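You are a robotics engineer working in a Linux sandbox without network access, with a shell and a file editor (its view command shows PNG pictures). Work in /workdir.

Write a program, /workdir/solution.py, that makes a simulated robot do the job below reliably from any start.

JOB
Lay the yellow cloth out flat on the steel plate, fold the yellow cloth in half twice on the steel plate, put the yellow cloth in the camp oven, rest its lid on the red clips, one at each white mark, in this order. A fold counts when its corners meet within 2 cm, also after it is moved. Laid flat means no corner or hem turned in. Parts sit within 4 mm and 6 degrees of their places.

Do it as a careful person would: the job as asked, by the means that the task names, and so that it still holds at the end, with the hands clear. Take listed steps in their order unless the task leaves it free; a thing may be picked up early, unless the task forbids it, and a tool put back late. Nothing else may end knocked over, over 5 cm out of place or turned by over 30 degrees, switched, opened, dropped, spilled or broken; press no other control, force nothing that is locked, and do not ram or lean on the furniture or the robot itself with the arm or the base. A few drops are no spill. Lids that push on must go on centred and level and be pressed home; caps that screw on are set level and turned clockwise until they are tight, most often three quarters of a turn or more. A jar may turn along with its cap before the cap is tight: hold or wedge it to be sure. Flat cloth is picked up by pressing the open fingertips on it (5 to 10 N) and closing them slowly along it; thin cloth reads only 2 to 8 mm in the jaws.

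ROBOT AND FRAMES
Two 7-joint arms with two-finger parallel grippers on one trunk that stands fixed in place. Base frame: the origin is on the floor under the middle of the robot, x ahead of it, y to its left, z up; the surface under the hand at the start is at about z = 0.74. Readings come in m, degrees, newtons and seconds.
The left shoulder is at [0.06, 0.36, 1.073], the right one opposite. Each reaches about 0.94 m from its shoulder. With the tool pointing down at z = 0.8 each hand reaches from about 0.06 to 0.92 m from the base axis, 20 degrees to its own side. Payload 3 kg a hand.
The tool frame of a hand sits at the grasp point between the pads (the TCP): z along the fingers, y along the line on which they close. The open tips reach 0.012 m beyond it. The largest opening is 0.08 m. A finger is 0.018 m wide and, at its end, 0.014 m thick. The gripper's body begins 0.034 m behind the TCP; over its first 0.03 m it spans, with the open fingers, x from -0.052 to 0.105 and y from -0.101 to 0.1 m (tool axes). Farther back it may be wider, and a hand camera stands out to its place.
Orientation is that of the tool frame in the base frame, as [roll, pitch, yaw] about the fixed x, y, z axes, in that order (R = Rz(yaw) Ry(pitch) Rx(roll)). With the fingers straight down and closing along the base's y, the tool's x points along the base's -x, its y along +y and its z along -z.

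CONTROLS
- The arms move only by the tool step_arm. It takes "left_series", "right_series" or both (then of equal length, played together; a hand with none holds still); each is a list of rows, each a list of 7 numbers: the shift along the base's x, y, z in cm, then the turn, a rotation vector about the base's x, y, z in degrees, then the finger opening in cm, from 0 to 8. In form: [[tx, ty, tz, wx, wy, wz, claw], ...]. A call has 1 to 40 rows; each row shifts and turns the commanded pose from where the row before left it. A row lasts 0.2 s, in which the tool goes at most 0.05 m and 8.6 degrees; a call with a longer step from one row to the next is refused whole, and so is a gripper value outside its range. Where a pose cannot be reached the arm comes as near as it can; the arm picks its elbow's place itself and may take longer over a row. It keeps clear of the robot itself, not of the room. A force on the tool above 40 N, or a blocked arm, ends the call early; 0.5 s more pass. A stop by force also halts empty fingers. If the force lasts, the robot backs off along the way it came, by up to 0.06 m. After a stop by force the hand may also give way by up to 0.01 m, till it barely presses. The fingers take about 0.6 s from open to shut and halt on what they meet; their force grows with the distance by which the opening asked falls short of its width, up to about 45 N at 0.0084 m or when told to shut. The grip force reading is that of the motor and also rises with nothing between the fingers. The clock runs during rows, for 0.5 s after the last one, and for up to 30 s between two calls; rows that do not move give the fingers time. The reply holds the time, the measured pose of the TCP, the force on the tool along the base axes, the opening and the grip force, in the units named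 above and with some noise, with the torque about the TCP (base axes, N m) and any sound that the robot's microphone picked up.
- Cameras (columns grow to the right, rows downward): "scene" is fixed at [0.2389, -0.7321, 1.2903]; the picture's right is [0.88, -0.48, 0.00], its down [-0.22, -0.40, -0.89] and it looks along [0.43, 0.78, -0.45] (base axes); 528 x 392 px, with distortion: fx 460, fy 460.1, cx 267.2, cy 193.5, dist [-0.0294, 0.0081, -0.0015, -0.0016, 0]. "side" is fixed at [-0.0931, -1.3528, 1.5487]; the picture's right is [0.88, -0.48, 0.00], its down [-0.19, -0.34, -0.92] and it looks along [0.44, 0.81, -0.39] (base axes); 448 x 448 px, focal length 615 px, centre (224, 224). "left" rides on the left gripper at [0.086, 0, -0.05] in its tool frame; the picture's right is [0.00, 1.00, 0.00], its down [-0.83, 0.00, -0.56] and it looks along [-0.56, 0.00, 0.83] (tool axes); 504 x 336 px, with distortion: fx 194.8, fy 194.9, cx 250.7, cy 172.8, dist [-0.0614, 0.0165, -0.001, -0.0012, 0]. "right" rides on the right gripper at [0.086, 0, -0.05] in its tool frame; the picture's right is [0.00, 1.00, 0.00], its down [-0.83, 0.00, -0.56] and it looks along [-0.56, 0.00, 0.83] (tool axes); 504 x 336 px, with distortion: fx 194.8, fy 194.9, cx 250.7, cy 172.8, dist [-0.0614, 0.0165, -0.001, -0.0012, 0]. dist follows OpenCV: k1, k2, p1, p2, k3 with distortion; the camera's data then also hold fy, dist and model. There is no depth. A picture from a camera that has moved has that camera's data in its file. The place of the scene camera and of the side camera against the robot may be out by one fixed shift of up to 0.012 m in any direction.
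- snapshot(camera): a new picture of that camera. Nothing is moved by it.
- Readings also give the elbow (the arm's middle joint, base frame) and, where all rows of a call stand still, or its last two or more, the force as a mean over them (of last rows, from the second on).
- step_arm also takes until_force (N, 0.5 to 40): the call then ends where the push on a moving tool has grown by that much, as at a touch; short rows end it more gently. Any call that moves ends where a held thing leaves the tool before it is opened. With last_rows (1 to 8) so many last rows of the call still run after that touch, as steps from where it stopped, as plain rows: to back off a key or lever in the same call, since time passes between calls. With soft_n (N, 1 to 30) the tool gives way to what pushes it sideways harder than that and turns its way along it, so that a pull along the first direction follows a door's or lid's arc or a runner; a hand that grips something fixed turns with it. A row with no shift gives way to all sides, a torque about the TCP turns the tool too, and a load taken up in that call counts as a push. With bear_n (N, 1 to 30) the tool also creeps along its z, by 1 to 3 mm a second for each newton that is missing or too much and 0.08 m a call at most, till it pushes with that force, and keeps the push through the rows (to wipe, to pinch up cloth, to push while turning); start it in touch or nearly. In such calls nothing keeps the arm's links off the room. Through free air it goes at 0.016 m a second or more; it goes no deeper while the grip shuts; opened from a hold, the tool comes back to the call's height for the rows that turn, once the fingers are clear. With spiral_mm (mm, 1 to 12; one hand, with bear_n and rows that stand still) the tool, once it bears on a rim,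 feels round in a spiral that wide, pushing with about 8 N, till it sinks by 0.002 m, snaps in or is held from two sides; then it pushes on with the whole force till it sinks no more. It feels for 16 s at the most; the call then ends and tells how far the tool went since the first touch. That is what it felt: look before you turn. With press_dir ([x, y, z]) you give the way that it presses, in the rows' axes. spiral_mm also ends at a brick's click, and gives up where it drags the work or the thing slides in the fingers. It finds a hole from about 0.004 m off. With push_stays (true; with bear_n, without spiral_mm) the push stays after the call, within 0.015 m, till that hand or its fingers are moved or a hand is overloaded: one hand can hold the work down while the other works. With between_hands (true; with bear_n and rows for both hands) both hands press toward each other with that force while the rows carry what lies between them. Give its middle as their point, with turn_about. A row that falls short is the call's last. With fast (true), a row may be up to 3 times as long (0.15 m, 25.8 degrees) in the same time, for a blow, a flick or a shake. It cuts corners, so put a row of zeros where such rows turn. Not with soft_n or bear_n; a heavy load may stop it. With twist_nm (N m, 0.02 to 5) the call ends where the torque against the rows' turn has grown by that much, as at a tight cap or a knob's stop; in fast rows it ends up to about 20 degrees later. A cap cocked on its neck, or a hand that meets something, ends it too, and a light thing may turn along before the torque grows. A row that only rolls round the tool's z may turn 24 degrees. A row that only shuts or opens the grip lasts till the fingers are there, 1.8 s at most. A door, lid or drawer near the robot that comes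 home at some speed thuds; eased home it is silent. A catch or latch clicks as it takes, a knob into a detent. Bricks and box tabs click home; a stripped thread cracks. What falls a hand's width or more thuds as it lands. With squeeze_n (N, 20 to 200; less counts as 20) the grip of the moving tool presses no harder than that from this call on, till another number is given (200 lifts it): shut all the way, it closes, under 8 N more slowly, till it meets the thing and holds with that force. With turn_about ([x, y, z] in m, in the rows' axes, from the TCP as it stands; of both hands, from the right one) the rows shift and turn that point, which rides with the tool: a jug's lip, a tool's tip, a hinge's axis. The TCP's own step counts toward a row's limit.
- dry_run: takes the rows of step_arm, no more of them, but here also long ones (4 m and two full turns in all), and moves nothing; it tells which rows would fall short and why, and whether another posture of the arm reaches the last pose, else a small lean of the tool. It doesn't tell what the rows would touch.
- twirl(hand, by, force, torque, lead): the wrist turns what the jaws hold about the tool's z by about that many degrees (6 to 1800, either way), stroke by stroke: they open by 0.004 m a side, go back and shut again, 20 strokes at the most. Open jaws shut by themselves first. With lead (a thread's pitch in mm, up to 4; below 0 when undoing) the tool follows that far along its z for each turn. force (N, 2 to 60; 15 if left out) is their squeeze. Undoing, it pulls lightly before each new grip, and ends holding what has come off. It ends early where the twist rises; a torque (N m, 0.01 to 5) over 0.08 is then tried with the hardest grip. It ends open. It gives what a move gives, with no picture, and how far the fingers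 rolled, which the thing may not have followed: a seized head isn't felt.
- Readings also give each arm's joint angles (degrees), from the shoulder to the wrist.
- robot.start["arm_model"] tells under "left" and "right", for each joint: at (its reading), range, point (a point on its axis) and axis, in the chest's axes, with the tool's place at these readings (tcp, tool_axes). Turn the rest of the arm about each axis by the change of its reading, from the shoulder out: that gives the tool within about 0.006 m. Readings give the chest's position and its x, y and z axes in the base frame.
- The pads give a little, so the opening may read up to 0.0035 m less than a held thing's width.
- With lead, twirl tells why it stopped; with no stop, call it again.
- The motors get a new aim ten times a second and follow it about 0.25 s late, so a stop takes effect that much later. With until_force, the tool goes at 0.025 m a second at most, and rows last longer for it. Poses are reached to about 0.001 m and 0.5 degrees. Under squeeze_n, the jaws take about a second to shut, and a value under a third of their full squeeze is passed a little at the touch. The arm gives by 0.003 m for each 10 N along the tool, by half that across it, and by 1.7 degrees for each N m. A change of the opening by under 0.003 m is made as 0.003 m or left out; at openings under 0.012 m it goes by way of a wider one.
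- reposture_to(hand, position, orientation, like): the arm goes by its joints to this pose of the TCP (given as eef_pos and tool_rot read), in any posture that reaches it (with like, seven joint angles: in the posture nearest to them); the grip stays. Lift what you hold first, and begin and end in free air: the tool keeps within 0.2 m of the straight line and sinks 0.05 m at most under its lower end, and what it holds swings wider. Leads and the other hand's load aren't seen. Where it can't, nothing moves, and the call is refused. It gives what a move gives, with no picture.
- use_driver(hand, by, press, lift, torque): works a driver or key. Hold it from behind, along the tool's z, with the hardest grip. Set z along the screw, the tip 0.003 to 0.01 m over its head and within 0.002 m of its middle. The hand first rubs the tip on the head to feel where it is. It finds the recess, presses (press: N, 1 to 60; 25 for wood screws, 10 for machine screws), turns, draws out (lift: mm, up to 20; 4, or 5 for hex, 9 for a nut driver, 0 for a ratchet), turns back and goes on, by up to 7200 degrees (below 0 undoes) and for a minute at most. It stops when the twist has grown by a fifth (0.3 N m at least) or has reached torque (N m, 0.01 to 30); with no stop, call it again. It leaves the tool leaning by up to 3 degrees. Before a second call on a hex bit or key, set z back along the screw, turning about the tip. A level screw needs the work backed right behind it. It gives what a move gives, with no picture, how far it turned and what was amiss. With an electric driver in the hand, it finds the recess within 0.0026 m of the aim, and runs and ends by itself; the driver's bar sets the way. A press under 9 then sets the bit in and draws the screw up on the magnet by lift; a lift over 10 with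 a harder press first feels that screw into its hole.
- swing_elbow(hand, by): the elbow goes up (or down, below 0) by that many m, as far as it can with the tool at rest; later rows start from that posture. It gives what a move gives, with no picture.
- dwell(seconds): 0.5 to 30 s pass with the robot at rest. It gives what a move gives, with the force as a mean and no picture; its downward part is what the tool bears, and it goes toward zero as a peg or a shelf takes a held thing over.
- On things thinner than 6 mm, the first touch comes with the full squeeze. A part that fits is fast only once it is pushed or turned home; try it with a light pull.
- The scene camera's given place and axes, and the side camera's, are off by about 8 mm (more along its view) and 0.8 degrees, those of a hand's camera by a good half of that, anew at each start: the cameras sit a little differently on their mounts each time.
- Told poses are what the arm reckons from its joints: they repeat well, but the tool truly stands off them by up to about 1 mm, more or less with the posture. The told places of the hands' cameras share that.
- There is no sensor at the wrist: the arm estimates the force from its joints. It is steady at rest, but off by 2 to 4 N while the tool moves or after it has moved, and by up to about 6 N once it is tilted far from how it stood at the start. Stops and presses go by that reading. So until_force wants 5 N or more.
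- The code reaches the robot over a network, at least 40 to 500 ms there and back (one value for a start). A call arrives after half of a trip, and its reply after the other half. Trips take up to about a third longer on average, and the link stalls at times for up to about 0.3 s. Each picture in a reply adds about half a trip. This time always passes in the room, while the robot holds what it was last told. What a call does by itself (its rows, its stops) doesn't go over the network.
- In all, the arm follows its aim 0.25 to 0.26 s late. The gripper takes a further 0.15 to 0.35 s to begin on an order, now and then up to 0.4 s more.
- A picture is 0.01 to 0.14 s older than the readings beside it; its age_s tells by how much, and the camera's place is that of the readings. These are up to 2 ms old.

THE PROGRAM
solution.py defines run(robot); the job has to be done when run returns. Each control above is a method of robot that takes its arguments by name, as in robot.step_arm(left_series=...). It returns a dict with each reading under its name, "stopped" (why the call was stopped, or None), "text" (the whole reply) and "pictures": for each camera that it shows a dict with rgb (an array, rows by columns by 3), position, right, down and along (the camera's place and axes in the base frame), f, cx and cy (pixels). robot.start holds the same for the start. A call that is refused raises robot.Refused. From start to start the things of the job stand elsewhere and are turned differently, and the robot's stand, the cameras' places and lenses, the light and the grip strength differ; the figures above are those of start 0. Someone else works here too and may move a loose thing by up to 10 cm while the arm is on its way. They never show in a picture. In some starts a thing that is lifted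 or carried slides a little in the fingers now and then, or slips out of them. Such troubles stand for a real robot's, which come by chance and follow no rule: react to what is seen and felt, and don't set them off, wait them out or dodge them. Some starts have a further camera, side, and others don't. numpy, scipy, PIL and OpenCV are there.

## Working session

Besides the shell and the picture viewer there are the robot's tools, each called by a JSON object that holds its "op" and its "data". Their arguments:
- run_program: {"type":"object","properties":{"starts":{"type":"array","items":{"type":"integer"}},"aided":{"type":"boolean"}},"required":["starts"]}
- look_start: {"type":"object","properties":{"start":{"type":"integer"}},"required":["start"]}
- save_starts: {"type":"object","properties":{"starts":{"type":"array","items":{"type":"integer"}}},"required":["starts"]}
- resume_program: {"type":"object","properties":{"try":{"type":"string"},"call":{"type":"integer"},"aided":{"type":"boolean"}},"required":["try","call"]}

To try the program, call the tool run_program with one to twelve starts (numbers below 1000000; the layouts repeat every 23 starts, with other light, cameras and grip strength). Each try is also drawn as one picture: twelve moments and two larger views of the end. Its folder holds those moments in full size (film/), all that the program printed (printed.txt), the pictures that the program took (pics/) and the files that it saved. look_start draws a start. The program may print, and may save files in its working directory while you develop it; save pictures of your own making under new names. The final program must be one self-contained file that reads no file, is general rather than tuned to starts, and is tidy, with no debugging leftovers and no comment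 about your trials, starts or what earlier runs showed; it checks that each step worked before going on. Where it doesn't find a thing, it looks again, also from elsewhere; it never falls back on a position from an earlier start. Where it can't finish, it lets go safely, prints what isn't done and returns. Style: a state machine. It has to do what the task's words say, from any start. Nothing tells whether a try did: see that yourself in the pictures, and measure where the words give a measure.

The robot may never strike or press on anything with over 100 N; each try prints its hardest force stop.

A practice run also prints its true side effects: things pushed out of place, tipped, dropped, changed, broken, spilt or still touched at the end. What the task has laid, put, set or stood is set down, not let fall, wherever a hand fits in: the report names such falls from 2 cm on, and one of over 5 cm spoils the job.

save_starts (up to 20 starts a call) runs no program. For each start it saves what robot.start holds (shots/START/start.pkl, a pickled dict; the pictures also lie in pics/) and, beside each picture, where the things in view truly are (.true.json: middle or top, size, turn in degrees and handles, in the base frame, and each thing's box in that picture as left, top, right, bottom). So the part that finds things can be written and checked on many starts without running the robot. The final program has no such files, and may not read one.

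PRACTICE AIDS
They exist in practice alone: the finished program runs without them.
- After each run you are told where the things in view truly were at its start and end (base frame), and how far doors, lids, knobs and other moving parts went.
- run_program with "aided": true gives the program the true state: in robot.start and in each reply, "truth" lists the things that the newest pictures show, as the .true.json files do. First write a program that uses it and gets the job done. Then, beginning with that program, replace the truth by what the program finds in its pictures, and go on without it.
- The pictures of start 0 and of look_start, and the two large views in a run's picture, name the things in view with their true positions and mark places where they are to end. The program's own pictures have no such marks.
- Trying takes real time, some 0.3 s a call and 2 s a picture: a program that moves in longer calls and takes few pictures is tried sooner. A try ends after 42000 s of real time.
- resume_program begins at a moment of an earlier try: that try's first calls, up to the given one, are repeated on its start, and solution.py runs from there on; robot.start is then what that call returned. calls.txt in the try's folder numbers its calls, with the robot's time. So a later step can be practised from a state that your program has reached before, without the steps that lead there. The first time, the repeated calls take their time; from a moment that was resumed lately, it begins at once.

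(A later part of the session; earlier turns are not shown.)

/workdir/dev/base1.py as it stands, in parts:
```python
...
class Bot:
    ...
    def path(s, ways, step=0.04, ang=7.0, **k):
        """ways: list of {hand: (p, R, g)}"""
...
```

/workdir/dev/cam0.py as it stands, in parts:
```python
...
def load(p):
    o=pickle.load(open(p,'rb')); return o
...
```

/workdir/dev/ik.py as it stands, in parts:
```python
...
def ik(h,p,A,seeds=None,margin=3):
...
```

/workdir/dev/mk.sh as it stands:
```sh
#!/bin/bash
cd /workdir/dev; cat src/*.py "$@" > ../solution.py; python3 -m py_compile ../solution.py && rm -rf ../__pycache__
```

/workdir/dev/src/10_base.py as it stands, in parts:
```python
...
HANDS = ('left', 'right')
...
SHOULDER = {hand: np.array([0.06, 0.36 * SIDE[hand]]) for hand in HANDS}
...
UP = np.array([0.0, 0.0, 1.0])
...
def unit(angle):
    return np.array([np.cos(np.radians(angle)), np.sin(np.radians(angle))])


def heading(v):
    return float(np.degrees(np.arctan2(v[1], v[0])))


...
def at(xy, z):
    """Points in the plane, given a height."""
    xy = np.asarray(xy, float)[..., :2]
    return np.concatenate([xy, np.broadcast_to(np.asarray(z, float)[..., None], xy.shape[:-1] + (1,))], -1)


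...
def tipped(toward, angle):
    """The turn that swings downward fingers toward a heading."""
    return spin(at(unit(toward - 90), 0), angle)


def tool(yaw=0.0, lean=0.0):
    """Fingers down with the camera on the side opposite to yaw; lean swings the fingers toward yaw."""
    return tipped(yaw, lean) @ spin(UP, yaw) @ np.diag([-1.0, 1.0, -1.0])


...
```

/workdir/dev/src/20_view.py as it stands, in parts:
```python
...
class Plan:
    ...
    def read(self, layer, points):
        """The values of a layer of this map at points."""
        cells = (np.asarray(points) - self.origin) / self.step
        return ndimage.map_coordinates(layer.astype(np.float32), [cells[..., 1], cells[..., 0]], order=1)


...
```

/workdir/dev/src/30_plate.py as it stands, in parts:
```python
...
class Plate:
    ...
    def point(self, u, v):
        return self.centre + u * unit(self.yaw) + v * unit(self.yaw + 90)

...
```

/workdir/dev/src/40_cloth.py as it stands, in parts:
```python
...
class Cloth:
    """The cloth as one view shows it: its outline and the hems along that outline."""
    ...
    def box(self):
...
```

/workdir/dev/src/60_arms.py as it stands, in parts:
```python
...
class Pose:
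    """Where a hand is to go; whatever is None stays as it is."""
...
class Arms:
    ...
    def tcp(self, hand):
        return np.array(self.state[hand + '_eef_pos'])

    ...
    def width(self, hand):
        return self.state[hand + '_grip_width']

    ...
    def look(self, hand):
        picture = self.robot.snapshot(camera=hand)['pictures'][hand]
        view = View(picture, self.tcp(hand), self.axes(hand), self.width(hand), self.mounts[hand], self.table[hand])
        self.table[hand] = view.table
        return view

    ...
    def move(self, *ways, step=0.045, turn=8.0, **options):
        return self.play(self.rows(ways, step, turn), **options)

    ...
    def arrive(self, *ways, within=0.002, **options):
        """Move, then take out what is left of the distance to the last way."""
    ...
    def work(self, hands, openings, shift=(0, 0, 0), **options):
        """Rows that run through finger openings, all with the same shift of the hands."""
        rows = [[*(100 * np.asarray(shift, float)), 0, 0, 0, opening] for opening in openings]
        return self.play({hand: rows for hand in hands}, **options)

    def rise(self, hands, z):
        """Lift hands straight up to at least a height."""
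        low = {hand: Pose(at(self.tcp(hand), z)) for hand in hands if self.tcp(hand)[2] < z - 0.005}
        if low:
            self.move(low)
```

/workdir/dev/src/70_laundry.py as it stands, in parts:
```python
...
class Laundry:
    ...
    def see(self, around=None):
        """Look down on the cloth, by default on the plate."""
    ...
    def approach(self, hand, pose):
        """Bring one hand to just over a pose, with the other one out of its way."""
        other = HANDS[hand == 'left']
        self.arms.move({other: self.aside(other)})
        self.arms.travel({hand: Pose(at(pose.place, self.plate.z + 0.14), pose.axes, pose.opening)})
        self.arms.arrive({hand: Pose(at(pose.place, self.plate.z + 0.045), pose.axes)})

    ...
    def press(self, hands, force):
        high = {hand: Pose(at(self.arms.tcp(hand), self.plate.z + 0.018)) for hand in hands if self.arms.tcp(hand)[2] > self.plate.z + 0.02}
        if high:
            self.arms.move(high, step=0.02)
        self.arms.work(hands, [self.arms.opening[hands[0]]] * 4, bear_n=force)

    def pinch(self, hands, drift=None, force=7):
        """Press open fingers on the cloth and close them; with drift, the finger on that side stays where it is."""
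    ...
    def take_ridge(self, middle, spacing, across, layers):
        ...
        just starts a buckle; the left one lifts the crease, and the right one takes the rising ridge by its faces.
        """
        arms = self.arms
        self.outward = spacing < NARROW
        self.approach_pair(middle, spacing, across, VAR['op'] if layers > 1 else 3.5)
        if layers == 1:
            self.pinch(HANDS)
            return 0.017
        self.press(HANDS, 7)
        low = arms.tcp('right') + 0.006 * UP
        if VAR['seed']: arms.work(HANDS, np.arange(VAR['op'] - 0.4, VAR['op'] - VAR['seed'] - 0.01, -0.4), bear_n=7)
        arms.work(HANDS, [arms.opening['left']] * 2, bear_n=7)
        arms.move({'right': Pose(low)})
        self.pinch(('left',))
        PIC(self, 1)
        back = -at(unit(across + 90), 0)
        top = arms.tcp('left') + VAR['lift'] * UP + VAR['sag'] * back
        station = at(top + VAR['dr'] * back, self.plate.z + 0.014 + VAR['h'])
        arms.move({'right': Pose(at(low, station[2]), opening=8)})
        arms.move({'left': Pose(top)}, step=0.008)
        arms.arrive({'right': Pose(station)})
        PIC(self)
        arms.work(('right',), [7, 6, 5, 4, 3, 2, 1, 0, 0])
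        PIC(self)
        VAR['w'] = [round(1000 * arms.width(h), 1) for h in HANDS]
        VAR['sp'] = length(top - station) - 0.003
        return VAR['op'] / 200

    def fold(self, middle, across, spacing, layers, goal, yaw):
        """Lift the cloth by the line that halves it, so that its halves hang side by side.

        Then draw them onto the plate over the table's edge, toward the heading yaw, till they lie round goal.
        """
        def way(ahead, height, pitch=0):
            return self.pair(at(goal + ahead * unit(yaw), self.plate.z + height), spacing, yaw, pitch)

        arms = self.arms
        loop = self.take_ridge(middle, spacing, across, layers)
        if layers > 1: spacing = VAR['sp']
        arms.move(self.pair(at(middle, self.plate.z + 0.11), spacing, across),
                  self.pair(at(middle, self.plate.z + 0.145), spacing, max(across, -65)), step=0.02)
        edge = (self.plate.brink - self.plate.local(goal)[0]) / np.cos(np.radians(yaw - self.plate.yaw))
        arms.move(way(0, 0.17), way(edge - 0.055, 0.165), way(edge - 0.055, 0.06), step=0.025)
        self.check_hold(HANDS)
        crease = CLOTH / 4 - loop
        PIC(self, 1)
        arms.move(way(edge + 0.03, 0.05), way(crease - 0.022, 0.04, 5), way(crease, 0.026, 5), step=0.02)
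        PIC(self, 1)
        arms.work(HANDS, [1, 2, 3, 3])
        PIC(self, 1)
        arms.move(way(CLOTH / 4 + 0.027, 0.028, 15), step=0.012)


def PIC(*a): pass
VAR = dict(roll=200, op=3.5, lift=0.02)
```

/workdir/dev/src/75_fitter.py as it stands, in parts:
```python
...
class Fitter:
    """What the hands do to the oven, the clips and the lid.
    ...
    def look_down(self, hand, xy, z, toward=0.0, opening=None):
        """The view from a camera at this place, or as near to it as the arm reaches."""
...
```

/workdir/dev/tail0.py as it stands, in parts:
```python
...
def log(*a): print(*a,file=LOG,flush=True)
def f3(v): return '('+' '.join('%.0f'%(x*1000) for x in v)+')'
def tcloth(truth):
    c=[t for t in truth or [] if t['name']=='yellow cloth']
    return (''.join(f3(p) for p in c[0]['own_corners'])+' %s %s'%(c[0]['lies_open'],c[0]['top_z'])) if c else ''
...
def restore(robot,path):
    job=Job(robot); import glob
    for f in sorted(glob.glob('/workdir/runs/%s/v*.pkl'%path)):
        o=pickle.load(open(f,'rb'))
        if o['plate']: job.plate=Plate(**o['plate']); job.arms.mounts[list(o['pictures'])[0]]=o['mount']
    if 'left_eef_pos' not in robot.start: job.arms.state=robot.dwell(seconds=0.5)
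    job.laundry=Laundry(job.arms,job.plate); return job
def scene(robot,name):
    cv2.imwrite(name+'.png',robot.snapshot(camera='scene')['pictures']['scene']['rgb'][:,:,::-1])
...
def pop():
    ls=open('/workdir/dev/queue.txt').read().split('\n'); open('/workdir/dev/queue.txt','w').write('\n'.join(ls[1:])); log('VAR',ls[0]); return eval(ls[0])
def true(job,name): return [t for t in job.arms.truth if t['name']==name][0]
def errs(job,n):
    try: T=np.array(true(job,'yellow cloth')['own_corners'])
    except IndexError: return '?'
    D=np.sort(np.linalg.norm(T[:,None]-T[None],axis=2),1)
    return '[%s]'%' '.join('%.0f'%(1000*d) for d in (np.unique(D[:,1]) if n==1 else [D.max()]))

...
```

```bash
cd /workdir/runs; for r in 0{33,34,35,36,37,38,39,40,41,42}_start*; do echo "== $r: $(head -c 300 $r/printed.txt | tr '\n' '|')"; sed -n '/^def run/,$p' $r/solution.py | cut -c1-190 | tail -n +2 | head -14; done | head -150
```

```text
    job=restore(robot,'032_start3'); arms=job.arms; L=job.laundry; pl=job.plate
    arms.opening={'left':8,'right':3}
    c=np.array([0.675,0.115]); yaw=7.6; a=unit(yaw); b=unit(yaw+90)
    arms.move({'right':L.aside('right')})
    arms.move({'left':Pose(at(c,0.95),tool(-90),4)})
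    out=[]
    def test(name,p,ty,op,F,step=0.5,drift=(0,0),lean=0):
        arms.move({'left':Pose(at(arms.tcp('left'),0.80))},{'left':Pose(at(p,0.80),tool(ty,lean),op)})
        arms.arrive({'left':Pose(at(p,0.775),tool(ty,lean),op)})
        L.press(('left',),F)
        ops=np.arange(op-step,-0.01,-step); d=at(np.asarray(drift)*step/200,0)
        arms.work(('left',),ops,d,bear_n=F); arms.work(('left',),[0]*2,bear_n=F)
        w=arms.width('left'); z=arms.tcp('left')[2]
        arms.move({'left':Pose(arms.tcp('left')+[0,0,0.012])}); w2=arms.width('left')
    job=restore(robot,'032_start3'); arms=job.arms; L=job.laundry; pl=job.plate
    arms.opening={'left':8,'right':3}
    c=np.array([0.675,0.115]); yaw=7.6; a=unit(yaw); b=unit(yaw+90)
    arms.move({'right':L.aside('right')})
    arms.move({'left':Pose(at(c,0.95),tool(-90),4)})
    out=[]
    def test(*a):
        try: test1(*a)
        except Trouble: out.append(a[0]+' TR'); arms.work(('left',),[2,4,5])
    def test1(name,p,ty,op,F,step=0.5,drift=(0,0),lean=0):
        arms.move({'left':Pose(at(arms.tcp('left'),0.80))},{'left':Pose(at(p,0.80),tool(ty,lean),op)})
        arms.arrive({'left':Pose(at(p,0.775),tool(ty,lean),op)})
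        L.press(('left',),F)
        ops=np.arange(op-step,-0.01,-step); d=at(np.asarray(drift)*step/200,0)
== 035_start3: a move was stopped: stopped in row 10 (left hand): the held thing left the tool; the commanded pose is now the measured one|5.5 7 None [278]|
    job=restore(robot,'032_start3'); arms=job.arms; L=job.laundry; pl=job.plate
    arms.opening={'left':8,'right':3}
    op,F=pop()
    b=Box(np.array([0.675,0.115]),7.6,None,None,None)
    try: L.fold(b,b.yaw-90,CLOSEST,pl.point(-0.1,0.055),pl.yaw-3,op,F)
    except Trouble as e: print(e); arms.work(HANDS,[2,4,5])
    TAG[0]='fold2'; L.see(); print(op,F,VAR.get('w'),errs(job,2))
== 036_start3: 5 16 [2.3, 3.5] [22]|
    job=restore(robot,'032_start3'); arms=job.arms; L=job.laundry; pl=job.plate
    arms.opening={'left':8,'right':3}
    op,F=pop()
    b=Box(np.array([0.675,0.115]),7.6,None,None,None)
    try: L.fold(b,b.yaw-90,CLOSEST,pl.point(-0.1,0.055),pl.yaw-3,op,F)
    except Trouble as e: print(e); arms.work(HANDS,[2,4,5])
    TAG[0]='fold2'; L.see(); print(op,F,VAR.get('w'),errs(job,2))
== 037_start3: 3.5 25 [2.0, 2.0] [165]|
    job=restore(robot,'032_start3'); arms=job.arms; L=job.laundry; pl=job.plate
    arms.opening={'left':8,'right':3}
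    op,F=pop()
    b=Box(np.array([0.675,0.115]),7.6,None,None,None)
    try: L.fold(b,b.yaw-90,CLOSEST,pl.point(-0.1,0.055),pl.yaw-3,op,F)
    except Trouble as e: print(e); arms.work(HANDS,[2,4,5])
    TAG[0]='fold2'; L.see(); print(op,F,VAR.get('w'),errs(job,2))
== 038_start3: 7 10 [3.5, 3.2] [35]|
    job=restore(robot,'032_start3'); arms=job.arms; L=job.laundry; pl=job.plate
    arms.opening={'left':8,'right':3}
    op,F=pop()
    b=Box(np.array([0.675,0.115]),7.6,None,None,None)
    try: L.fold(b,b.yaw-90,CLOSEST,pl.point(-0.1,0.055),pl.yaw-3,op,F)
    except Trouble as e: print(e); arms.work(HANDS,[2,4,5])
    TAG[0]='fold2'; L.see(); print(op,F,VAR.get('w'),errs(job,2))
    job=restore(robot,'032_start3'); arms=job.arms; L=job.laundry; pl=job.plate
    arms.opening={'left':8,'right':3}
    c=np.array([0.675,0.115]); yaw=7.6; a=unit(yaw); b=unit(yaw+90)
    arms.move({'right':L.aside('right')})
    arms.move({'left':Pose(at(c,0.95),tool(-90),4)})
    out=[]
    def test(name,edge,inward,ty,inside,outside,tilt,F):
        op=(inside+outside)*100; p=edge+inward*(inside-outside)/2
        R=tipped(heading(inward),tilt)@tool(ty)
        arms.move({'left':Pose(at(arms.tcp('left'),0.80))},{'left':Pose(at(p,0.80),R,op)})
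        arms.arrive({'left':Pose(at(p,0.775),R,op)})
        try: L.pinch(('left',),inward,F)
        except Trouble: pass
        w=arms.width('left')
== 040_start3: L0 2.6/2.6; L4 2.3/2.3; N8 1.4/1.4; N3 0.0/0.0; N15 0.0/0.0|
    job=restore(robot,'032_start3'); arms=job.arms; L=job.laundry; pl=job.plate
    arms.opening={'left':8,'right':3}
    c=np.array([0.675,0.115]); yaw=7.6; a=unit(yaw); b=unit(yaw+90)
    arms.move({'right':L.aside('right')})
    arms.move({'left':Pose(at(c,0.95),tool(-90),4)})
    out=[]
    def test(name,edge,inward,ty,inside,outside,tilt,F):
        op=(inside+outside)*100; p=edge+inward*(inside-outside)/2
        R=tipped(heading(inward),tilt)@tool(ty)
        arms.move({'left':Pose(at(arms.tcp('left'),0.80))},{'left':Pose(at(p,0.80),R,op)})
        arms.arrive({'left':Pose(at(p,0.775),R,op)})
        try: L.pinch(('left',),inward,F)
        except Trouble: pass
        w=arms.width('left')
== 041_start3: [6 7] (138 279)|0.008 4 7 [3.5, 2.9] [98]|
    job=restore(robot,'032_start3'); arms=job.arms; L=job.laundry; pl=job.plate
    arms.opening={'left':8,'right':8}
    ex,op,F,mn,mf=pop()
    TAG[0]='flat'; b=L.see().box()
    L.fold(b.centre-ex/2*unit(b.yaw),b.yaw,0.2,pl.point(-0.09,0.03),pl.yaw+8)
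    TAG[0]='fold1'; b=L.see().box(); log(b); print(errs(job,1),f3(b.size))
    try: L.fold(b.centre+unit(b.yaw)*(mn-mf)/2,b.yaw-90,b.size[0]-mn-mf,pl.point(-0.1,0.055),pl.yaw-3,op,F)
    except Trouble as e: print(e); arms.work(HANDS,[2,4,5])
    TAG[0]='fold2'; L.see(); print(ex,op,F,VAR.get('w'),errs(job,2))
== 042_start3: 
    job=restore(robot,'032_start3'); arms=job.arms; L=job.laundry; pl=job.plate
    arms.opening={'left':8,'right':3}
    c=np.array([0.675,0.115]); yaw=7.6; a=unit(yaw); b=unit(yaw+90)
    op=pop(); L.outward=True
    L.approach_pair(c-0.002*a,0.124,yaw-90,op)
    P=L.pair(at(c-0.002*a,0.785),0.124,yaw-90)
    arms.move({'right':Pose(at(c-0.11*a,0.80),P['right'].axes,8)})
    L.pinch(('left',))
    p=arms.tcp('left'); handpic(robot,'right','o0')
    for k,(h,d) in enumerate(((0.02,0.0),(0.04,0.0),(0.06,0.005),(0.08,0.01))):
        arms.move({'left':Pose(p+[0,0,h]-at(a*d,0))},{'left':Pose()},step=0.01); handpic(robot,'right','o%d'%(k+1))
    arms.move({'right':Pose(at(c-0.02*a-0.12*b,0.9),tool(90,10))}); handpic(robot,'right','p')
    scene(robot,'s')
```

```bash
cd /workdir/runs; ls 047_start3 047_start3/film 047_start3/pics | head -50; cat ../dev/mont.py; cat ../dev/zoom.py; tail -22 047_start3/log.txt | cut -c1-150
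```

```text
047_start3:
calls.txt
film
film.png
log.txt
o0.png
o1.png
o2.png
pics
printed.txt
solution.py
v001.pkl

047_start3/film:
00_320s.png
01_320s.png
02_338s.png
03_338s.png
04_338s.png
05_358s.png
06_358s.png
07_379s.png
08_379s.png
09_379s.png
10_386s.png
11_386s.png

047_start3/pics:
173_left.json
173_left.png
189_right.json
189_right.png
193_right.json
193_right.png
196_right.json
196_right.png
209_left.json
209_left.png
import sys,cv2,numpy as np,glob
# mont.py cols scale files...
cols=int(sys.argv[1]); w=int(sys.argv[2]); fs=sys.argv[3:]
ims=[]
for f in fs:
    im=cv2.imread(f); h=int(w*0.72); s=min(w/im.shape[1],h/im.shape[0]); im=cv2.resize(im,None,fx=s,fy=s,interpolation=cv2.INTER_AREA if s<1 else cv2.INTER_CUBIC)
    o=np.zeros((h,w,3),np.uint8); o[:im.shape[0],:im.shape[1]]=im[:h,:w]; cv2.putText(o,f.split('/')[-1][:-4],(3,14),0,0.5,(0,255,255),1); ims.append(o)
while len(ims)%cols: ims.append(np.zeros_like(ims[0]))
cv2.imwrite('/tmp/c.png',np.vstack([np.hstack(ims[i:i+cols]) for i in range(0,len(ims),cols)]))
exec(open('/workdir/dev/lib.py').read())
np.set_printoptions(precision=0,suppress=True)
ims=[]
for a in sys.argv[2:]:
    s,n=a.split('/')
    fs=sorted(glob.glob('/workdir/runs/%s_start%s/v*.pkl'%(sys.argv[1],s)))
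    f=[f for f in fs if (f.endswith('%03d.pkl'%int(n)) if n.isdigit() else pickle.load(open(f,'rb'))['tag']==n)]
    if not f: continue
    v=newview(f[-1]); im=cv2.resize(v.rgb[30:290,112:392,::-1],None,fx=1.7,fy=1.7,interpolation=cv2.INTER_CUBIC).copy()
    cv2.putText(im,a,(4,18),0,0.6,(0,255,255)); ims.append(im)
    try:
        b=Cloth(v,v.plate.point(-0.02,0.04),0.28,v.plate).box(); t=[t for t in v.truth if t['name']=='yellow cloth'][0]
        print(a,'yaw %.0f'%b.yaw,b.centre*1000,b.size*1000,b.side_gaps*1000,b.corner_gaps*1000,t['lies_open'],*(np.array(t['own_corners'])*1000))
    except Exception as e: print(a,e)
tile(ims,4)
  337.6 l(734 122 755) e30 y-173 w45.8 F(-1 -1 8) r(631 110 758) e-11 y8 w46.4 F(-3 -1 7) {'bear_n': 7} 
  339.5 l(734 123 755) e30 y-173 w37.1 F(-0 -1 8) r(631 109 758) e-11 y8 w36.8 F(1 1 4) {'bear_n': 7} 
  340.8 l(734 123 755) e30 y-173 w37.1 F(-0 -1 7) r(632 110 758) e-11 y8 w36.8 F(-3 -1 8) {'bear_n': 7} 
  341.9 r(630 109 758) e-11 y8 w36.5 F(1 2 3)  
  343.6 l(734 123 755) e30 y-173 w37.1 F(-0 -1 8) {'bear_n': 7} 
  346.9 l(734 123 755) e30 y-173 w2.9 F(3 -0 7) {'bear_n': 7} 
  348.2 l(734 123 755) e30 y-173 w2.9 F(0 1 8) {'bear_n': 7} 
  350.9 l(727 122 795) e31 y-173 w2.9 F(-1 -1 -2) r(631 109 759) e-11 y8 w54.5 F(1 0 4)  
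  352.2 r(630 109 759) e-11 y8 w54.5 F(-1 1 -1)  
  353.3 r(630 110 761) e-11 y8 w54.5 F(-2 2 -1)  
  357.7 r(630 110 761) e-11 y8 w3.5 F(-0 2 1)  
  360.9 l(730 138 882) e34 y-155 w2.9 F(1 -0 1) r(635 93 882) e-17 y25 w3.2 F(-1 2 -1)  
  366.5 l(494 202 797) e37 y-93 w2.9 F(-1 -2 1) r(489 97 798) e-22 y87 w3.2 F(-0 1 1)  
  370.0 l(713 191 764) e36 y-94 w2.9 F(0 -0 3) r(707 84 764) e-21 y88 w3.2 F(-3 1 4)  
  372.9 l(712 191 762) e36 y-94 w30.2 F(2 -1 1) r(706 85 762) e-21 y88 w29.6 F(-0 2 -0)  
  375.0 l(763 187 765) e36 y-96 w30.2 F(-1 -2 0) r(757 82 766) e-21 y90 w29.6 F(-2 2 3)  
  376.3 l(762 188 836) e36 y-96 w30.2 F(0 -3 -1) r(757 82 834) e-21 y90 w29.6 F(-0 1 -1)  
  378.9 l(763 188 878) e36 y-96 w30.2 F(0 -1 1) r(565 -154 987) e-33 y90 w29.6 F(-0 1 -1)  
  380.4 l(739 193 979) e36 y-96 w80.0 F(0 -2 1)  
  384.1 l(619 124 1012) e31 y-179 w80.0 F(0 -1 1)  
  385.4 l(619 125 1012) e31 y-179 w80.0 F(0 -1 1)  
look 1 fold2 left 385.4 (645 58 741)(636 63 741)(632 56 742)(643 56 746) 0.27 0.761
```

```bash
cd /workdir/runs/047_start3; python3 - <<'E'
import cv2,numpy as np
ims=[cv2.resize(cv2.imread('o%d.png'%k)[90:290,122:382],None,fx=2.2,fy=2.2,interpolation=cv2.INTER_CUBIC) for k in range(3)]
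a=cv2.imread('pics/209_left.png'); ims.append(cv2.resize(a[60:260,122:382],None,fx=2.2,fy=2.2,interpolation=cv2.INTER_CUBIC))
cv2.imwrite('/tmp/c.png',np.vstack([np.hstack(ims[:2]),np.hstack(ims[2:])]))
E
```

```text
(no output)
```

View /tmp/c.png

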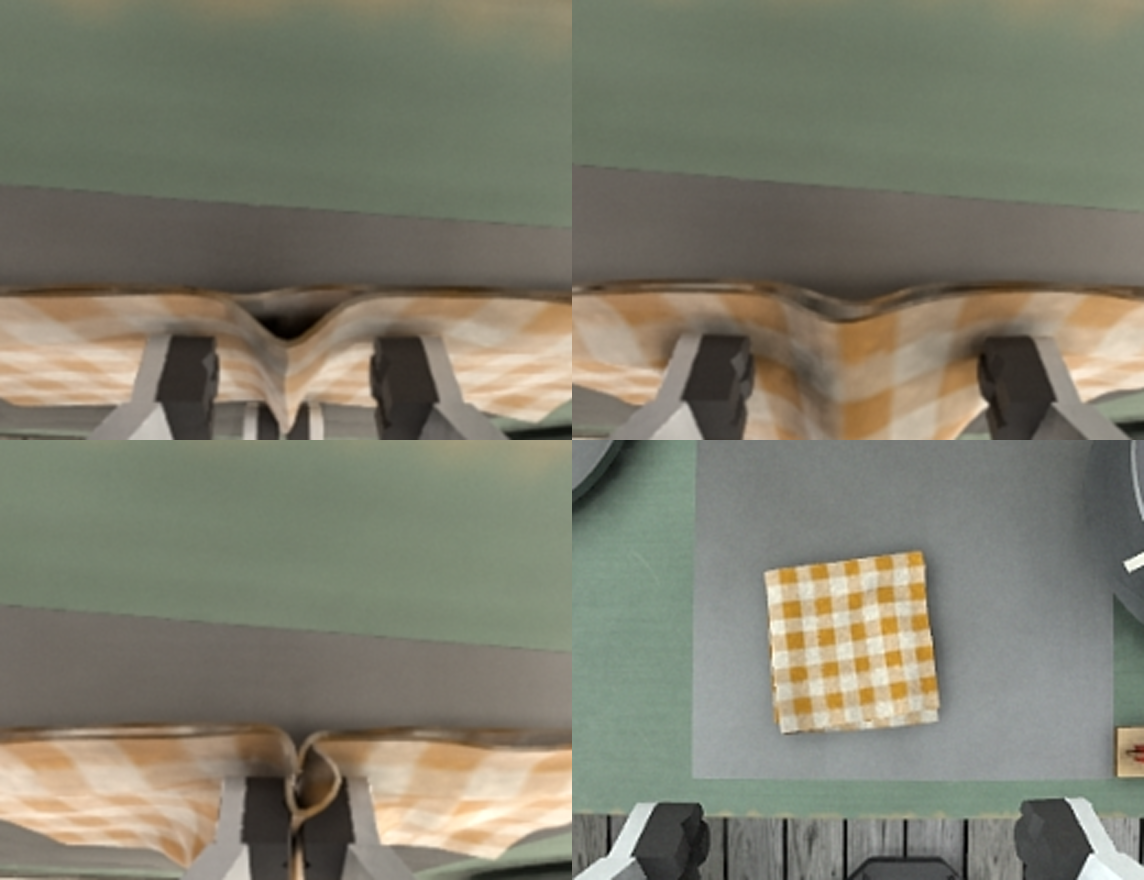

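```bash
cd /workdir/dev; python3 - <<'E'
import pickle,glob,os
import numpy as np
n=0
for d in sorted(glob.glob('/workdir/runs/0*_start*')):
    if int(os.path.basename(d)[:3])>51: continue
    last={}; fs=sorted(glob.glob(d+'/v*.pkl')); n+=len(fs)>3
    for f in fs:
        try: o=pickle.load(open(f,'rb'))
        except Exception: continue
        for t in o.get('truth') or []:
            if t['name'] in('yellow cloth','rim clip') or 'centre' not in t: continue
            c=np.array(t['centre'][:2])
            if t['name'] in last and np.abs(c-last[t['name']]).sum()>0.004: print(os.path.basename(d),f[-8:-4],o.get('tag'),o['state']['t'],t['name'],last[t['name']],c)
            last[t['name']]=c
print(n)
E
python3 - <<'E'
import json
d=json.load(open('/workdir/shots/0/pics/000_scene.true.json')); d=d if isinstance(d,list) else d['things']
for t in d: print({k:v for k,v in t.items() if k not in('box','own_corners')})
E
```

```text
59
{'name': 'yellow cloth', 'centre': [0.676, 0.537, 0.759], 'corners': [[0.727, 0.469, 0.748], [0.74, 0.556, 0.769], [0.602, 0.611, 0.741], [0.601, 0.477, 0.753]], 'top_z': 0.793, 'lies_open': 0.29}
{'name': 'steel plate', 'top': [0.765, 0.085, 0.74], 'size': [0.37, 0.37], 'yaw': -90.0}
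{'name': 'oven', 'top': [0.825, -0.208, 0.766], 'size': [0.189, 0.189], 'yaw': -99.0}
{'name': 'camp oven', 'centre': [0.825, -0.208, 0.786], 'size': [0.26, 0.292, 0.092], 'yaw': -99.0, 'tilt': 0, 'foot_top_z': [0.74, 0.832]}
{'name': 'rim clip', 'centre': [0.591, -0.112, 0.76], 'size': [0.02, 0.013, 0.02], 'yaw': -87.0, 'tilt': 0, 'foot_top_z': [0.75, 0.77]}
{'name': 'rim clip', 'centre': [0.594, -0.166, 0.76], 'size': [0.02, 0.013, 0.02], 'yaw': -87.0, 'tilt': 0, 'foot_top_z': [0.75, 0.77]}
{'name': 'rim clip', 'centre': [0.597, -0.22, 0.76], 'size': [0.02, 0.013, 0.02], 'yaw': -87.0, 'tilt': 0, 'foot_top_z': [0.75, 0.77]}
{'name': 'rim clip', 'centre': [0.6, -0.274, 0.76], 'size': [0.02, 0.013, 0.02], 'yaw': -87.0, 'tilt': 0, 'foot_top_z': [0.75, 0.77]}
{'name': 'rim clip', 'centre': [0.603, -0.328, 0.76], 'size': [0.02, 0.013, 0.02], 'yaw': -87.0, 'tilt': 0, 'foot_top_z': [0.75, 0.77]}
{'name': 'camp oven lid', 'centre': [0.945, 0.444, 0.766], 'size': [0.272, 0.272, 0.052], 'yaw': -88.0, 'tilt': 0, 'foot_top_z': [0.74, 0.792], 'handles': [[0.945, 0.444, 0.784]]}
{'name': 'clip board', 'centre': [0.597, -0.22, 0.752], 'size': [0.26, 0.044, 0.025], 'yaw': -87.0, 'tilt': 0, 'foot_top_z': [0.74, 0.765]}
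```

```bash
cd /workdir/runs; awk '$0~/ 12[5-9]\.| 13[0-6]\./' 055_start108/calls.txt | cut -c1-200; head -3 055_start108/calls.txt | cut -c1-200; cd ../dev; python3 - <<'E'
exec(open('ik.py').read())
# wrist bend with the elbow straight up (q5=0): sign tells the side of the singularity
for x in (0.60,0.64,0.68,0.72):
    row=[]
    for z in (0.78,0.82,0.87,0.91,0.95,0.99):
        for lean in (30,):
            p=np.array([x,-0.36,z]); e,q=ik('right',p,tool(180,-lean),seeds=[[0,30,0,100,0,10,-170+180*0]])
            row.append('%4.0f/%4.0f(%.0f)'%(q[4],q[5],e))
    print(x,*row)
E
```

```text
81 126.9 s step_arm
82 128.6 s step_arm
83 129.5 s step_arm
84 132.9 s reposture_to
85 134.3 s step_arm
86 135.5 s step_arm
87 135.7 s snapshot
1 1.4 s step_arm
2 3.1 s step_arm
3 3.4 s snapshot
0.6   -8/ -26(2)   -6/ -21(10)   -9/ -16(5)   -8/  12(36)   -8/   6(13)   -7/  12(13)
0.64   -9/ -21(2)   -8/ -18(4)   -9/ -14(7)  -20/  -4(0)   -7/  19(34)   -7/  21(28)
0.68  -16/ -16(0)   -8/ -15(6)   -8/   9(28)   -9/   3(8)   -7/  18(27)   -7/  23(27)
0.72   -8/  10(38)   -8/  11(33)  -25/  -1(0)   -8/  15(25)   -8/  17(19)   -7/  21(19)
```

```bash
cd /workdir/runs; for r in 054_start101 055_start101 055_start110; do echo "== $r $(cat $r/printed.txt | cut -c1-150)"; grep -v '^rim' $r/log.txt | grep -B7 -m1 'Traceback' | cut -c1-200 | sed 's/(6[0-9][0-9] [0-9]* 7.*//'; done; python3 - <<'E'
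import pickle,glob
for s in (101,104,105,110,111):
    for f in sorted(glob.glob('/workdir/runs/055_start%d/v*.pkl'%s)):
        o=pickle.load(open(f,'rb'))
        if o['tag'] in('held',): h=list(o['pictures'])[0]; print(s,h,o['state'][h+'_grasp_force'],o['state'][h+'_force'],o['state'][h+'_moment'],[ (t['tilt'],t['centre']) for t in o['truth'] if t['name']=='camp oven lid'],o['state'][h+'_eef_pos'])
E
```

```text
== 054_start101 0/0.3 0/0.9 0/1.3 ERR
  167.1 r(595 -170 778) e-23 y177 w32.2 F(1 2 -2) {'until_force': 12} 
  168.7 r(595 -170 778) e-23 y177 w18.1 F(1 2 -2)  
  170.5 r(595 -171 808) e-22 y177 w18.1 F(1 0 -2)  
  171.7 r(595 -170 861) e-16 y177 w18.1 F(-1 -1 -1)  
  172.9 r(595 -170 979) e-19 y177 w18.1 F(-1 -0 -3)  
REFUSED [71.3, 32.5, -62.6, 105.4, -146.8, -32.8, -1.0]
  173.9 r(600 -167 980) e-21 y174 w18.1 F(1 2 -2)   right hand out of reach, approached as far as the arm can: row 1 (row 1: joint 5, 6 at its end (1 is at the shoulder); short by 0.005 m and 2.0 degr
Traceback (most recent call last):
== 055_start101 -8/1.1 0/1.7 -8/1.8 0/1.9 0/0.7 5 clips r1 t2 z0 a0 ERR
  271.4 l(828 297 852) q3/-3/60 y-86 w50.0 F(-0 1 0)  
  272.4 l(828 297 818) q3/-3/58 y-86 w50.0 F(0 -0 -1)  
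look 32 hover left 272.4 
  274.7 l(828 297 783) q3/-3/56 y-86 w50.0 F(-1 1 0) {'until_force': 10} 
  276.9 l(828 298 783) q3/-3/56 y-86 w11.8 F(-2 1 1)  
  277.9 l(828 297 799) q3/-3/57 y-86 w11.8 F(0 -0 -7)  
  280.7 l(751 196 801) q3/-3/44 y-88 w0.0 F(1 1 -0)  stopped in row 9 (left hand): the held thing left the tool; the commanded pose is now the measured one
Traceback (most recent call last):
== 055_start110 0/0.3 -8/1.0 0/1.5 0/0.9 0/1.4 5 clips r1 t2 z0 a1 dz1 ERR
  289.1 r(603 81 980) q-0/-38/31 y180 w49.6 F(0 1 -1)  
  292.7 r(674 100 853) q2/-2/60 y90 w49.6 F(0 0 1)  
  293.7 r(674 101 818) q2/-2/57 y90 w49.6 F(2 0 -2)  
look 35 hover right 293.7 
  296.0 r
  297.8 r
  300.2 r(675 100 858) q3/-3/60 y90 w0.0 F(2 0 -2)  stopped in row 10 (right hand): the held thing left the tool; the commanded pose is now the measured one
Traceback (most recent call last):
104 left 44.2 [-4.9, 2.3, -7.8] [-0.33, -0.54, -0.03] [(0, [0.674, 0.099, 0.779])] [0.675, 0.0995, 0.795]
104 right 44.5 [-0.2, -1.2, -6.2] [0.14, 0.13, 0.12] [(0, [0.81, -0.257, 0.868])] [0.8106, -0.2569, 0.8843]
105 left 40.2 [-0.9, -0.4, -6.5] [-0.05, -0.07, 0.09] [(0, [0.675, 0.1, 0.778])] [0.6748, 0.0999, 0.7949]
105 right 40.4 [1.5, 0.0, -6.0] [0.33, 0.25, 0.03] [(0, [0.799, -0.263, 0.868])] [0.7982, -0.2661, 0.8845]
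110 left 28.2 [-0.5, -0.5, -6.1] [-0.04, -0.09, -0.11] [(0, [0.675, 0.1, 0.779])] [0.6749, 0.1008, 0.7963]
111 left 25.1 [-0.6, 1.3, -4.0] [-0.01, 0.07, -0.09] [(1, [0.676, 0.1, 0.779])] [0.6758, 0.0999, 0.7946]
111 right 24.4 [0.1, -0.3, -7.2] [-0.03, -0.12, -0.01] [(0, [0.804, -0.211, 0.867])] [0.8038, -0.212, 0.8837]
```

```bash
cd /workdir/dev; tail -2 ../runs/047_start3/calls.txt; python3 - <<'E'
s=open('src/70_laundry.py').read()
a=s.index("        self.press(HANDS, 7)\n        low = arms.tcp('right') + 0.006"); b=s.index("    def fold(self")
s=s[:a]+'''        self.press(HANDS, 7)
        low = arms.tcp('right') + 0.004 * UP
        arms.work(HANDS, np.arange(VAR['op'] - 0.4, VAR['op'] - VAR['seed'] - 0.01, -0.4), bear_n=7)
        arms.work(HANDS, [arms.opening['left']] * 2, bear_n=7)
        arms.move({'right': Pose(low)})
        self.pinch(('left',))
        sag = spacing - np.sqrt(spacing ** 2 - VAR['lift'] ** 2)
        arms.move({'left': Pose(arms.tcp('left') + VAR['lift'] * UP - VAR['sag'] * sag * at(unit(across + 90), 0)),
                   'right': Pose(opening=5.5)}, step=0.008)
        arms.arrive({'right': Pose(low)})
        arms.work(('right',), [5, 4, 3, 2, 1, 0, 0])
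        VAR['w'] = [round(1000 * arms.width(h), 1) for h in HANDS]
        return VAR['op'] / 200

'''+s[b:]
s=s.replace("        if layers > 1: spacing = VAR['sp']\n","").replace("        PIC(self, 1)\n","")
s=s.replace("VAR = dict(roll=200, op=3.5, lift=0.02)","VAR = dict(roll=200, op=4.6, seed=0.8, lift=0.045, sag=0.5)")
open('src/70_laundry.py','w').write(s)
E
cat > exp24.py <<'E'
def run(robot):
    job=restore(robot,'047_start3'); arms=job.arms; L=job.laundry; pl=job.plate
    arms.mounts['right']=restore(robot,'032_start3').arms.mounts['right']
    kind,side,depth,op=pop()
    TAG[0]='stack'; b=Cloth(arms.look('left'),pl.point(-0.02,0.04),0.28,pl).box(); log(b)
    oven=np.array(true(job,'camp oven')['centre'][:2]); e0=errs(job,2)
    n=unit(b.yaw); p=b.centre+n*(b.size[0]/2-depth)+side*unit(b.yaw+90)
    az=heading(oven-SHOULDER['right'])
    if kind=='across':
        L.approach('right',Pose(p,tool(b.yaw+90,22),op)); L.pinch(('right',),-n); base=90; ln=22
    else:
        L.approach('right',Pose(p,tool(b.yaw,22),op)); L.pinch(('right',)); base=0; ln=0
    w=arms.width('right')
    def way(a,z,pitch,l=0): return {'right':Pose(at(oven+a*unit(az)+side*unit(az+90),z),tipped(az,pitch)@tool(az+base,l))}
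    arms.move({'right':Pose(at(arms.tcp('right')[:2]-0.03*n,0.83))},{'right':Pose(at(arms.tcp('right')[:2]-0.07*n,0.92))},step=0.015)
    arms.move({'right':Pose(at(pl.point(-0.08,-0.05),0.99),tool(base,ln/2))},step=0.02)
    arms.work(('right',),[0]*3); scene(robot,'hang')
    arms.move(way(0,0.99,15),way(0.06,0.93,25),step=0.02)
    arms.work(('right',),[0]*3)
    arms.move(way(0.06,0.895,25),way(0.025,0.855,20),way(-0.03,0.82,10),way(-0.06,0.806,0),step=0.012)
    arms.work(('right',),[1,2,3,4,4])
    arms.rise(('right',),0.95)
    TAG[0]='oven'; F=Fitter(arms,pl); F.look_down('right',oven,1.05,opening=8); print(kind,side,depth,op,'w%.1f'%(w*1000),e0,errs(job,2),tcloth(arms.truth),f3(oven))
E
./mk.sh tail0.py exp24.py; printf '%s\n' "'across',-0.01,0.012,5" "'along',-0.01,0.012,4" > queue.txt
```

```text
172 385.4 s step_arm
173 385.8 s snapshot
```

{"op": "resume_program", "data": {"try": "047_start3", "call": 172, "aided": true}}

```text
start 3: the program crashed; ended at 395 s after 5 calls; force stops 0; side effects: none; picture: runs/056_start3/film.png
truly, at the start (base frame, m): yellow cloth middle [0.676, 0.537, 0.759], its own corners [[0.671, 0.546, 0.741], [0.682, 0.451, 0.746], [0.697, 0.456, 0.763], [0.602, 0.611, 0.741]], 29% lying open; steel plate top [0.765, 0.085, 0.74], turned -90.0 degrees; oven top [0.815, -0.189, 0.766], turned -96.0 degrees; camp oven middle [0.815, -0.189, 0.786], turned -96.0 degrees; rim clip middle [0.605, -0.122, 0.76], turned -89.0 degrees; rim clip middle [0.606, -0.176, 0.76], turned -89.0 degrees; rim clip middle [0.607, -0.23, 0.76], turned -89.0 degrees; rim clip middle [0.608, -0.284, 0.76], turned -89.0 degrees; rim clip middle [0.609, -0.338, 0.76], turned -89.0 degrees; camp oven lid middle [0.929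, 0.452, 0.766], turned -105.0 degrees; clip board middle [0.607, -0.23, 0.752], turned -89.0 degrees
truly, at the end (base frame, m): yellow cloth middle [0.696, 0.129, 0.744], its own corners [[0.645, 0.058, 0.741], [0.636, 0.063, 0.741], [0.632, 0.056, 0.742], [0.643, 0.056, 0.746]], 27% lying open; steel plate top [0.765, 0.085, 0.74], turned -90.0 degrees; oven top [0.815, -0.189, 0.766], turned -96.0 degrees; camp oven middle [0.815, -0.189, 0.786], turned -96.0 degrees; rim clip middle [0.605, -0.122, 0.76], turned -89.0 degrees; rim clip middle [0.606, -0.176, 0.76], turned -89.0 degrees; rim clip middle [0.607, -0.23, 0.76], turned -89.0 degrees; rim clip middle [0.608, -0.284, 0.76], turned -89.0 degrees; rim clip middle [0.609, -0.338, 0.76], turned -89.0 degrees; camp oven lid middle [0.929, 0.452, 0.766], turned -105.0 degrees; camp oven leaflet middle [1.107, 0.041, 0.873], turned -90.0 degrees; clip board middle [0.607, -0.23, 0.752], turned -89.0 degrees
Traceback (most recent call last):
  File "solution.py", line 1334, in run
    L.approach('right',Pose(p,tool(b.yaw+90,22),op)); L.pinch(('right',),-n); base=90; ln=22
    ~~~~~~~~~~^^^^^^^^^^^^^^^^^^^^^^^^^^^^^^^^^^^^^^
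  File "solution.py", line 871, in approach
    self.arms.travel({hand: Pose(at(pose.place, self.plate.z + 0.14), pose.axes, pose.opening)})
    ~~~~~~~~~~~~~~~~^^^^^^^^^^^^^^^^^^^^^^^^^^^^^^^^^^^^^^^^^^^^^^^^^^^^^^^^^^^^^^^^^^^^^^^^^^^^
  File "solution.py", line 787, in travel
    self.move(way)
    ~~~~~~~~~^^^^^
  File "solution.py", line 774, in move
    return self.play(self.rows(ways, step, turn), **options)
           ~~~~~~~~~^^^^^^^^^^^^^^^^^^^^^^^^^^^^^^^^^^^^^^^^
  File "solution.py", line 1282, in _p
    try: return _play(self,series,**o)
                ~~~~~^^^^^^^^^^^^^^^^^
  File "solution.py", line 770, in play
    raise Unreachable('a pose is out of reach')
<run_path>.Unreachable: a pose is out of reach
```

{"op": "resume_program", "data": {"try": "047_start3", "call": 172, "aided": true}}

```text
start 3: the program crashed; ended at 402 s after 8 calls; force stops 0; side effects: ov cloth is still touched; picture: runs/057_start3/film.png
truly, at the start (base frame, m): yellow cloth middle [0.676, 0.537, 0.759], its own corners [[0.671, 0.546, 0.741], [0.682, 0.451, 0.746], [0.697, 0.456, 0.763], [0.602, 0.611, 0.741]], 29% lying open; steel plate top [0.765, 0.085, 0.74], turned -90.0 degrees; oven top [0.815, -0.189, 0.766], turned -96.0 degrees; camp oven middle [0.815, -0.189, 0.786], turned -96.0 degrees; rim clip middle [0.605, -0.122, 0.76], turned -89.0 degrees; rim clip middle [0.606, -0.176, 0.76], turned -89.0 degrees; rim clip middle [0.607, -0.23, 0.76], turned -89.0 degrees; rim clip middle [0.608, -0.284, 0.76], turned -89.0 degrees; rim clip middle [0.609, -0.338, 0.76], turned -89.0 degrees; camp oven lid middle [0.929, 0.452, 0.766], turned -105.0 degrees; clip board middle [0.607, -0.23, 0.752], turned -89.0 degrees
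truly, at the end (base frame, m): yellow cloth middle [0.696, 0.13, 0.744], its own corners [[0.645, 0.058, 0.741], [0.636, 0.063, 0.741], [0.632, 0.057, 0.742], [0.643, 0.056, 0.746]], 27% lying open; steel plate top [0.765, 0.085, 0.74], turned -90.0 degrees; oven top [0.815, -0.189, 0.766], turned -96.0 degrees; camp oven middle [0.815, -0.189, 0.786], turned -96.0 degrees; rim clip middle [0.605, -0.122, 0.76], turned -89.0 degrees; rim clip middle [0.606, -0.176, 0.76], turned -89.0 degrees; rim clip middle [0.607, -0.23, 0.76], turned -89.0 degrees; rim clip middle [0.608, -0.284, 0.76], turned -89.0 degrees; rim clip middle [0.609, -0.338, 0.76], turned -89.0 degrees; camp oven lid middle [0.929, 0.452, 0.766], turned -105.0 degrees; camp oven leaflet middle [1.107, 0.041, 0.873], turned -90.0 degrees; clip board middle [0.607, -0.23, 0.752], turned -89.0 degrees
Traceback (most recent call last):
  File "solution.py", line 1336, in run
    L.approach('right',Pose(p,tool(b.yaw,22),op)); L.pinch(('right',)); base=0; ln=0
                                                   ~~~~~~~^^^^^^^^^^^^
  File "solution.py", line 896, in pinch
    self.press(hands, force)
    ~~~~~~~~~~^^^^^^^^^^^^^^
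  File "solution.py", line 891, in press
    self.arms.work(hands, [self.arms.opening[hands[0]]] * 4, bear_n=force)
    ~~~~~~~~~~~~~~^^^^^^^^^^^^^^^^^^^^^^^^^^^^^^^^^^^^^^^^^^^^^^^^^^^^^^^^
  File "solution.py", line 822, in work
    return self.play({hand: rows for hand in hands}, **options)
           ~~~~~~~~~^^^^^^^^^^^^^^^^^^^^^^^^^^^^^^^^^^^^^^^^^^^
  File "solution.py", line 1282, in _p
    try: return _play(self,series,**o)
                ~~~~~^^^^^^^^^^^^^^^^^
  File "solution.py", line 770, in play
    raise Unreachable('a pose is out of reach')
<run_path>.Unreachable: a pose is out of reach
```

```bash
cd /workdir/runs; for r in 056_start3 057_start3; do cut -c1-330 $r/log.txt; done; cat ../dev/queue.txt
```

```text
plate Plate(centre=array([0.76450816, 0.08516053]), yaw=np.float64(-0.04498478191430253), half=array([0.18554635, 0.18576163]), z=np.float64(0.737046553055167), brink=np.float64(-0.21800000000000003))
plate Plate(centre=array([0.76450816, 0.08516053]), yaw=np.float64(-0.04498478191430253), half=array([0.18554635, 0.18576163]), z=np.float64(0.737046553055167), brink=np.float64(-0.21800000000000003))
VAR 'across',-0.01,0.012,5
look 1 stack left 385.4 (645 58 741)(636 63 741)(632 56 742)(643 56 746) 0.27 0.761
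Box(centre=array([0.69934078, 0.13331616]), yaw=np.float64(5.992893941599279), size=array([0.14533922, 0.1405103 ]), side_gaps=array([0.00190863, 0.00457123, 0.00316499, 0.00202231]), corner_gaps=array([0.00236162, 0.00387126, 0.00350748, 0.        ]))
  388.9 l(566 385 987) q-44/-39/-1 y-179 w80.0 F(0 -2 1)  
  390.5 r(565 -154 988) q24/34/23 y90 w49.6 F(0 2 -1)  
  395.1 r(750 122 884) q19/2/69 y96 w49.6 F(-0 2 -1)   right hand out of reach, approached as far as the arm can: row 5 (row 5: the arm is stretched; short by 0.014 m and 0.0 degrees)
plate Plate(centre=array([0.76450816, 0.08516053]), yaw=np.float64(-0.04498478191430253), half=array([0.18554635, 0.18576163]), z=np.float64(0.737046553055167), brink=np.float64(-0.21800000000000003))
plate Plate(centre=array([0.76450816, 0.08516053]), yaw=np.float64(-0.04498478191430253), half=array([0.18554635, 0.18576163]), z=np.float64(0.737046553055167), brink=np.float64(-0.21800000000000003))
VAR 'along',-0.01,0.012,4
look 1 stack left 385.4 (645 58 741)(636 63 741)(632 56 742)(643 56 746) 0.27 0.761
Box(centre=array([0.69953672, 0.13316052]), yaw=np.float64(6.038961335075987), size=array([0.14530907, 0.14026773]), side_gaps=array([0.00191546, 0.00463592, 0.00291886, 0.00204966]), corner_gaps=array([0.00231973, 0.00405587, 0.00351482, 0.        ]))
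  388.9 l(566 385 987) q-44/-39/-1 y-179 w80.0 F(0 -2 1)  
  390.5 r(565 -154 988) q24/34/23 y90 w39.4 F(0 2 -1)  
  397.0 r(760 130 876) q0/-15/47 y6 w39.4 F(-1 0 -0)  
  398.7 r(761 129 782) q-1/-15/44 y6 w39.4 F(-2 1 -1)  
  400.0 r(761 128 759) q-1/-14/46 y6 w39.4 F(-1 -1 5)  
  401.5 r(761 128 759) q-1/-14/46 y6 w39.4 F(-0 -0 5) {'bear_n': 7}  right hand out of reach, approached as far as the arm can: row 3 (row 3: the arm is stretched; short by 0.0 m and 0.0 degrees)
```

```bash
cd /workdir/dev; cat > exp24.py <<'E'
def run(robot):
    job=restore(robot,'032_start3'); arms=job.arms; L=job.laundry; pl=job.plate
    arms.opening={'left':8,'right':3}
    c=np.array([0.675,0.115]); yaw=7.6; a=unit(yaw)
    VAR['op'],VAR['seed'],VAR['lift'],VAR['sag'],sp,mg,kind,side,depth,op=pop()
    try:
        L.fold(c+(0.0685-mg-sp/2)*a,yaw-90,sp,2,pl.point(-0.135,0.055),pl.yaw-3)
        TAG[0]='stack'; b=L.see().box(); log(b); print(VAR['w'],errs(job,2),tcloth(arms.truth),f3(b.size))
        oven=np.array(true(job,'camp oven')['centre'][:2])
        n=unit(b.yaw); p=b.centre+n*(b.size[0]/2-depth)+side*unit(b.yaw+90)
        az=heading(oven-SHOULDER['right'])
        if kind=='across':
            L.approach('right',Pose(p,tool(b.yaw+90,25),op)); L.pinch(('right',),-n); base=90; ln=22
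        else:
            L.approach('right',Pose(p,tool(b.yaw,22),op)); L.pinch(('right',)); base=0; ln=0
        w=arms.width('right')
        def way(a,z,pitch,l=0): return {'right':Pose(at(oven+a*unit(az)+side*unit(az+90),z),tipped(az,pitch)@tool(az+base,l))}
        arms.move({'right':Pose(at(arms.tcp('right')[:2]-0.03*n,0.83))},{'right':Pose(at(arms.tcp('right')[:2]-0.07*n,0.92))},step=0.015)
        arms.move({'right':Pose(at(pl.point(-0.08,-0.05),0.99),tool(base,ln/2))},step=0.02)
        arms.work(('right',),[0]*3); scene(robot,'hang')
        arms.move(way(0,0.99,15),way(0.06,0.93,25),step=0.02)
        arms.work(('right',),[0]*3)
        arms.move(way(0.06,0.895,25),way(0.025,0.855,20),way(-0.03,0.82,10),way(-0.06,0.806,0),step=0.012)
        arms.work(('right',),[1,2,3,4,4])
        arms.rise(('right',),0.95)
        TAG[0]='oven'; F=Fitter(arms,pl); F.look_down('right',oven,1.05,opening=8); print(kind,'w%.1f'%(w*1000),errs(job,2),tcloth(arms.truth),f3(oven))
    except Trouble as e: log(traceback.format_exc()); print(e)
E
./mk.sh tail0.py exp24.py; printf '%s\n' "4.6,0.4,0.045,0.5,0.105,0.009,'across',-0.01,0.012,5" "4.0,0.4,0.045,0.5,0.105,0.007,'along',-0.01,0.012,4" > queue.txt
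```

```text
(no output)
```

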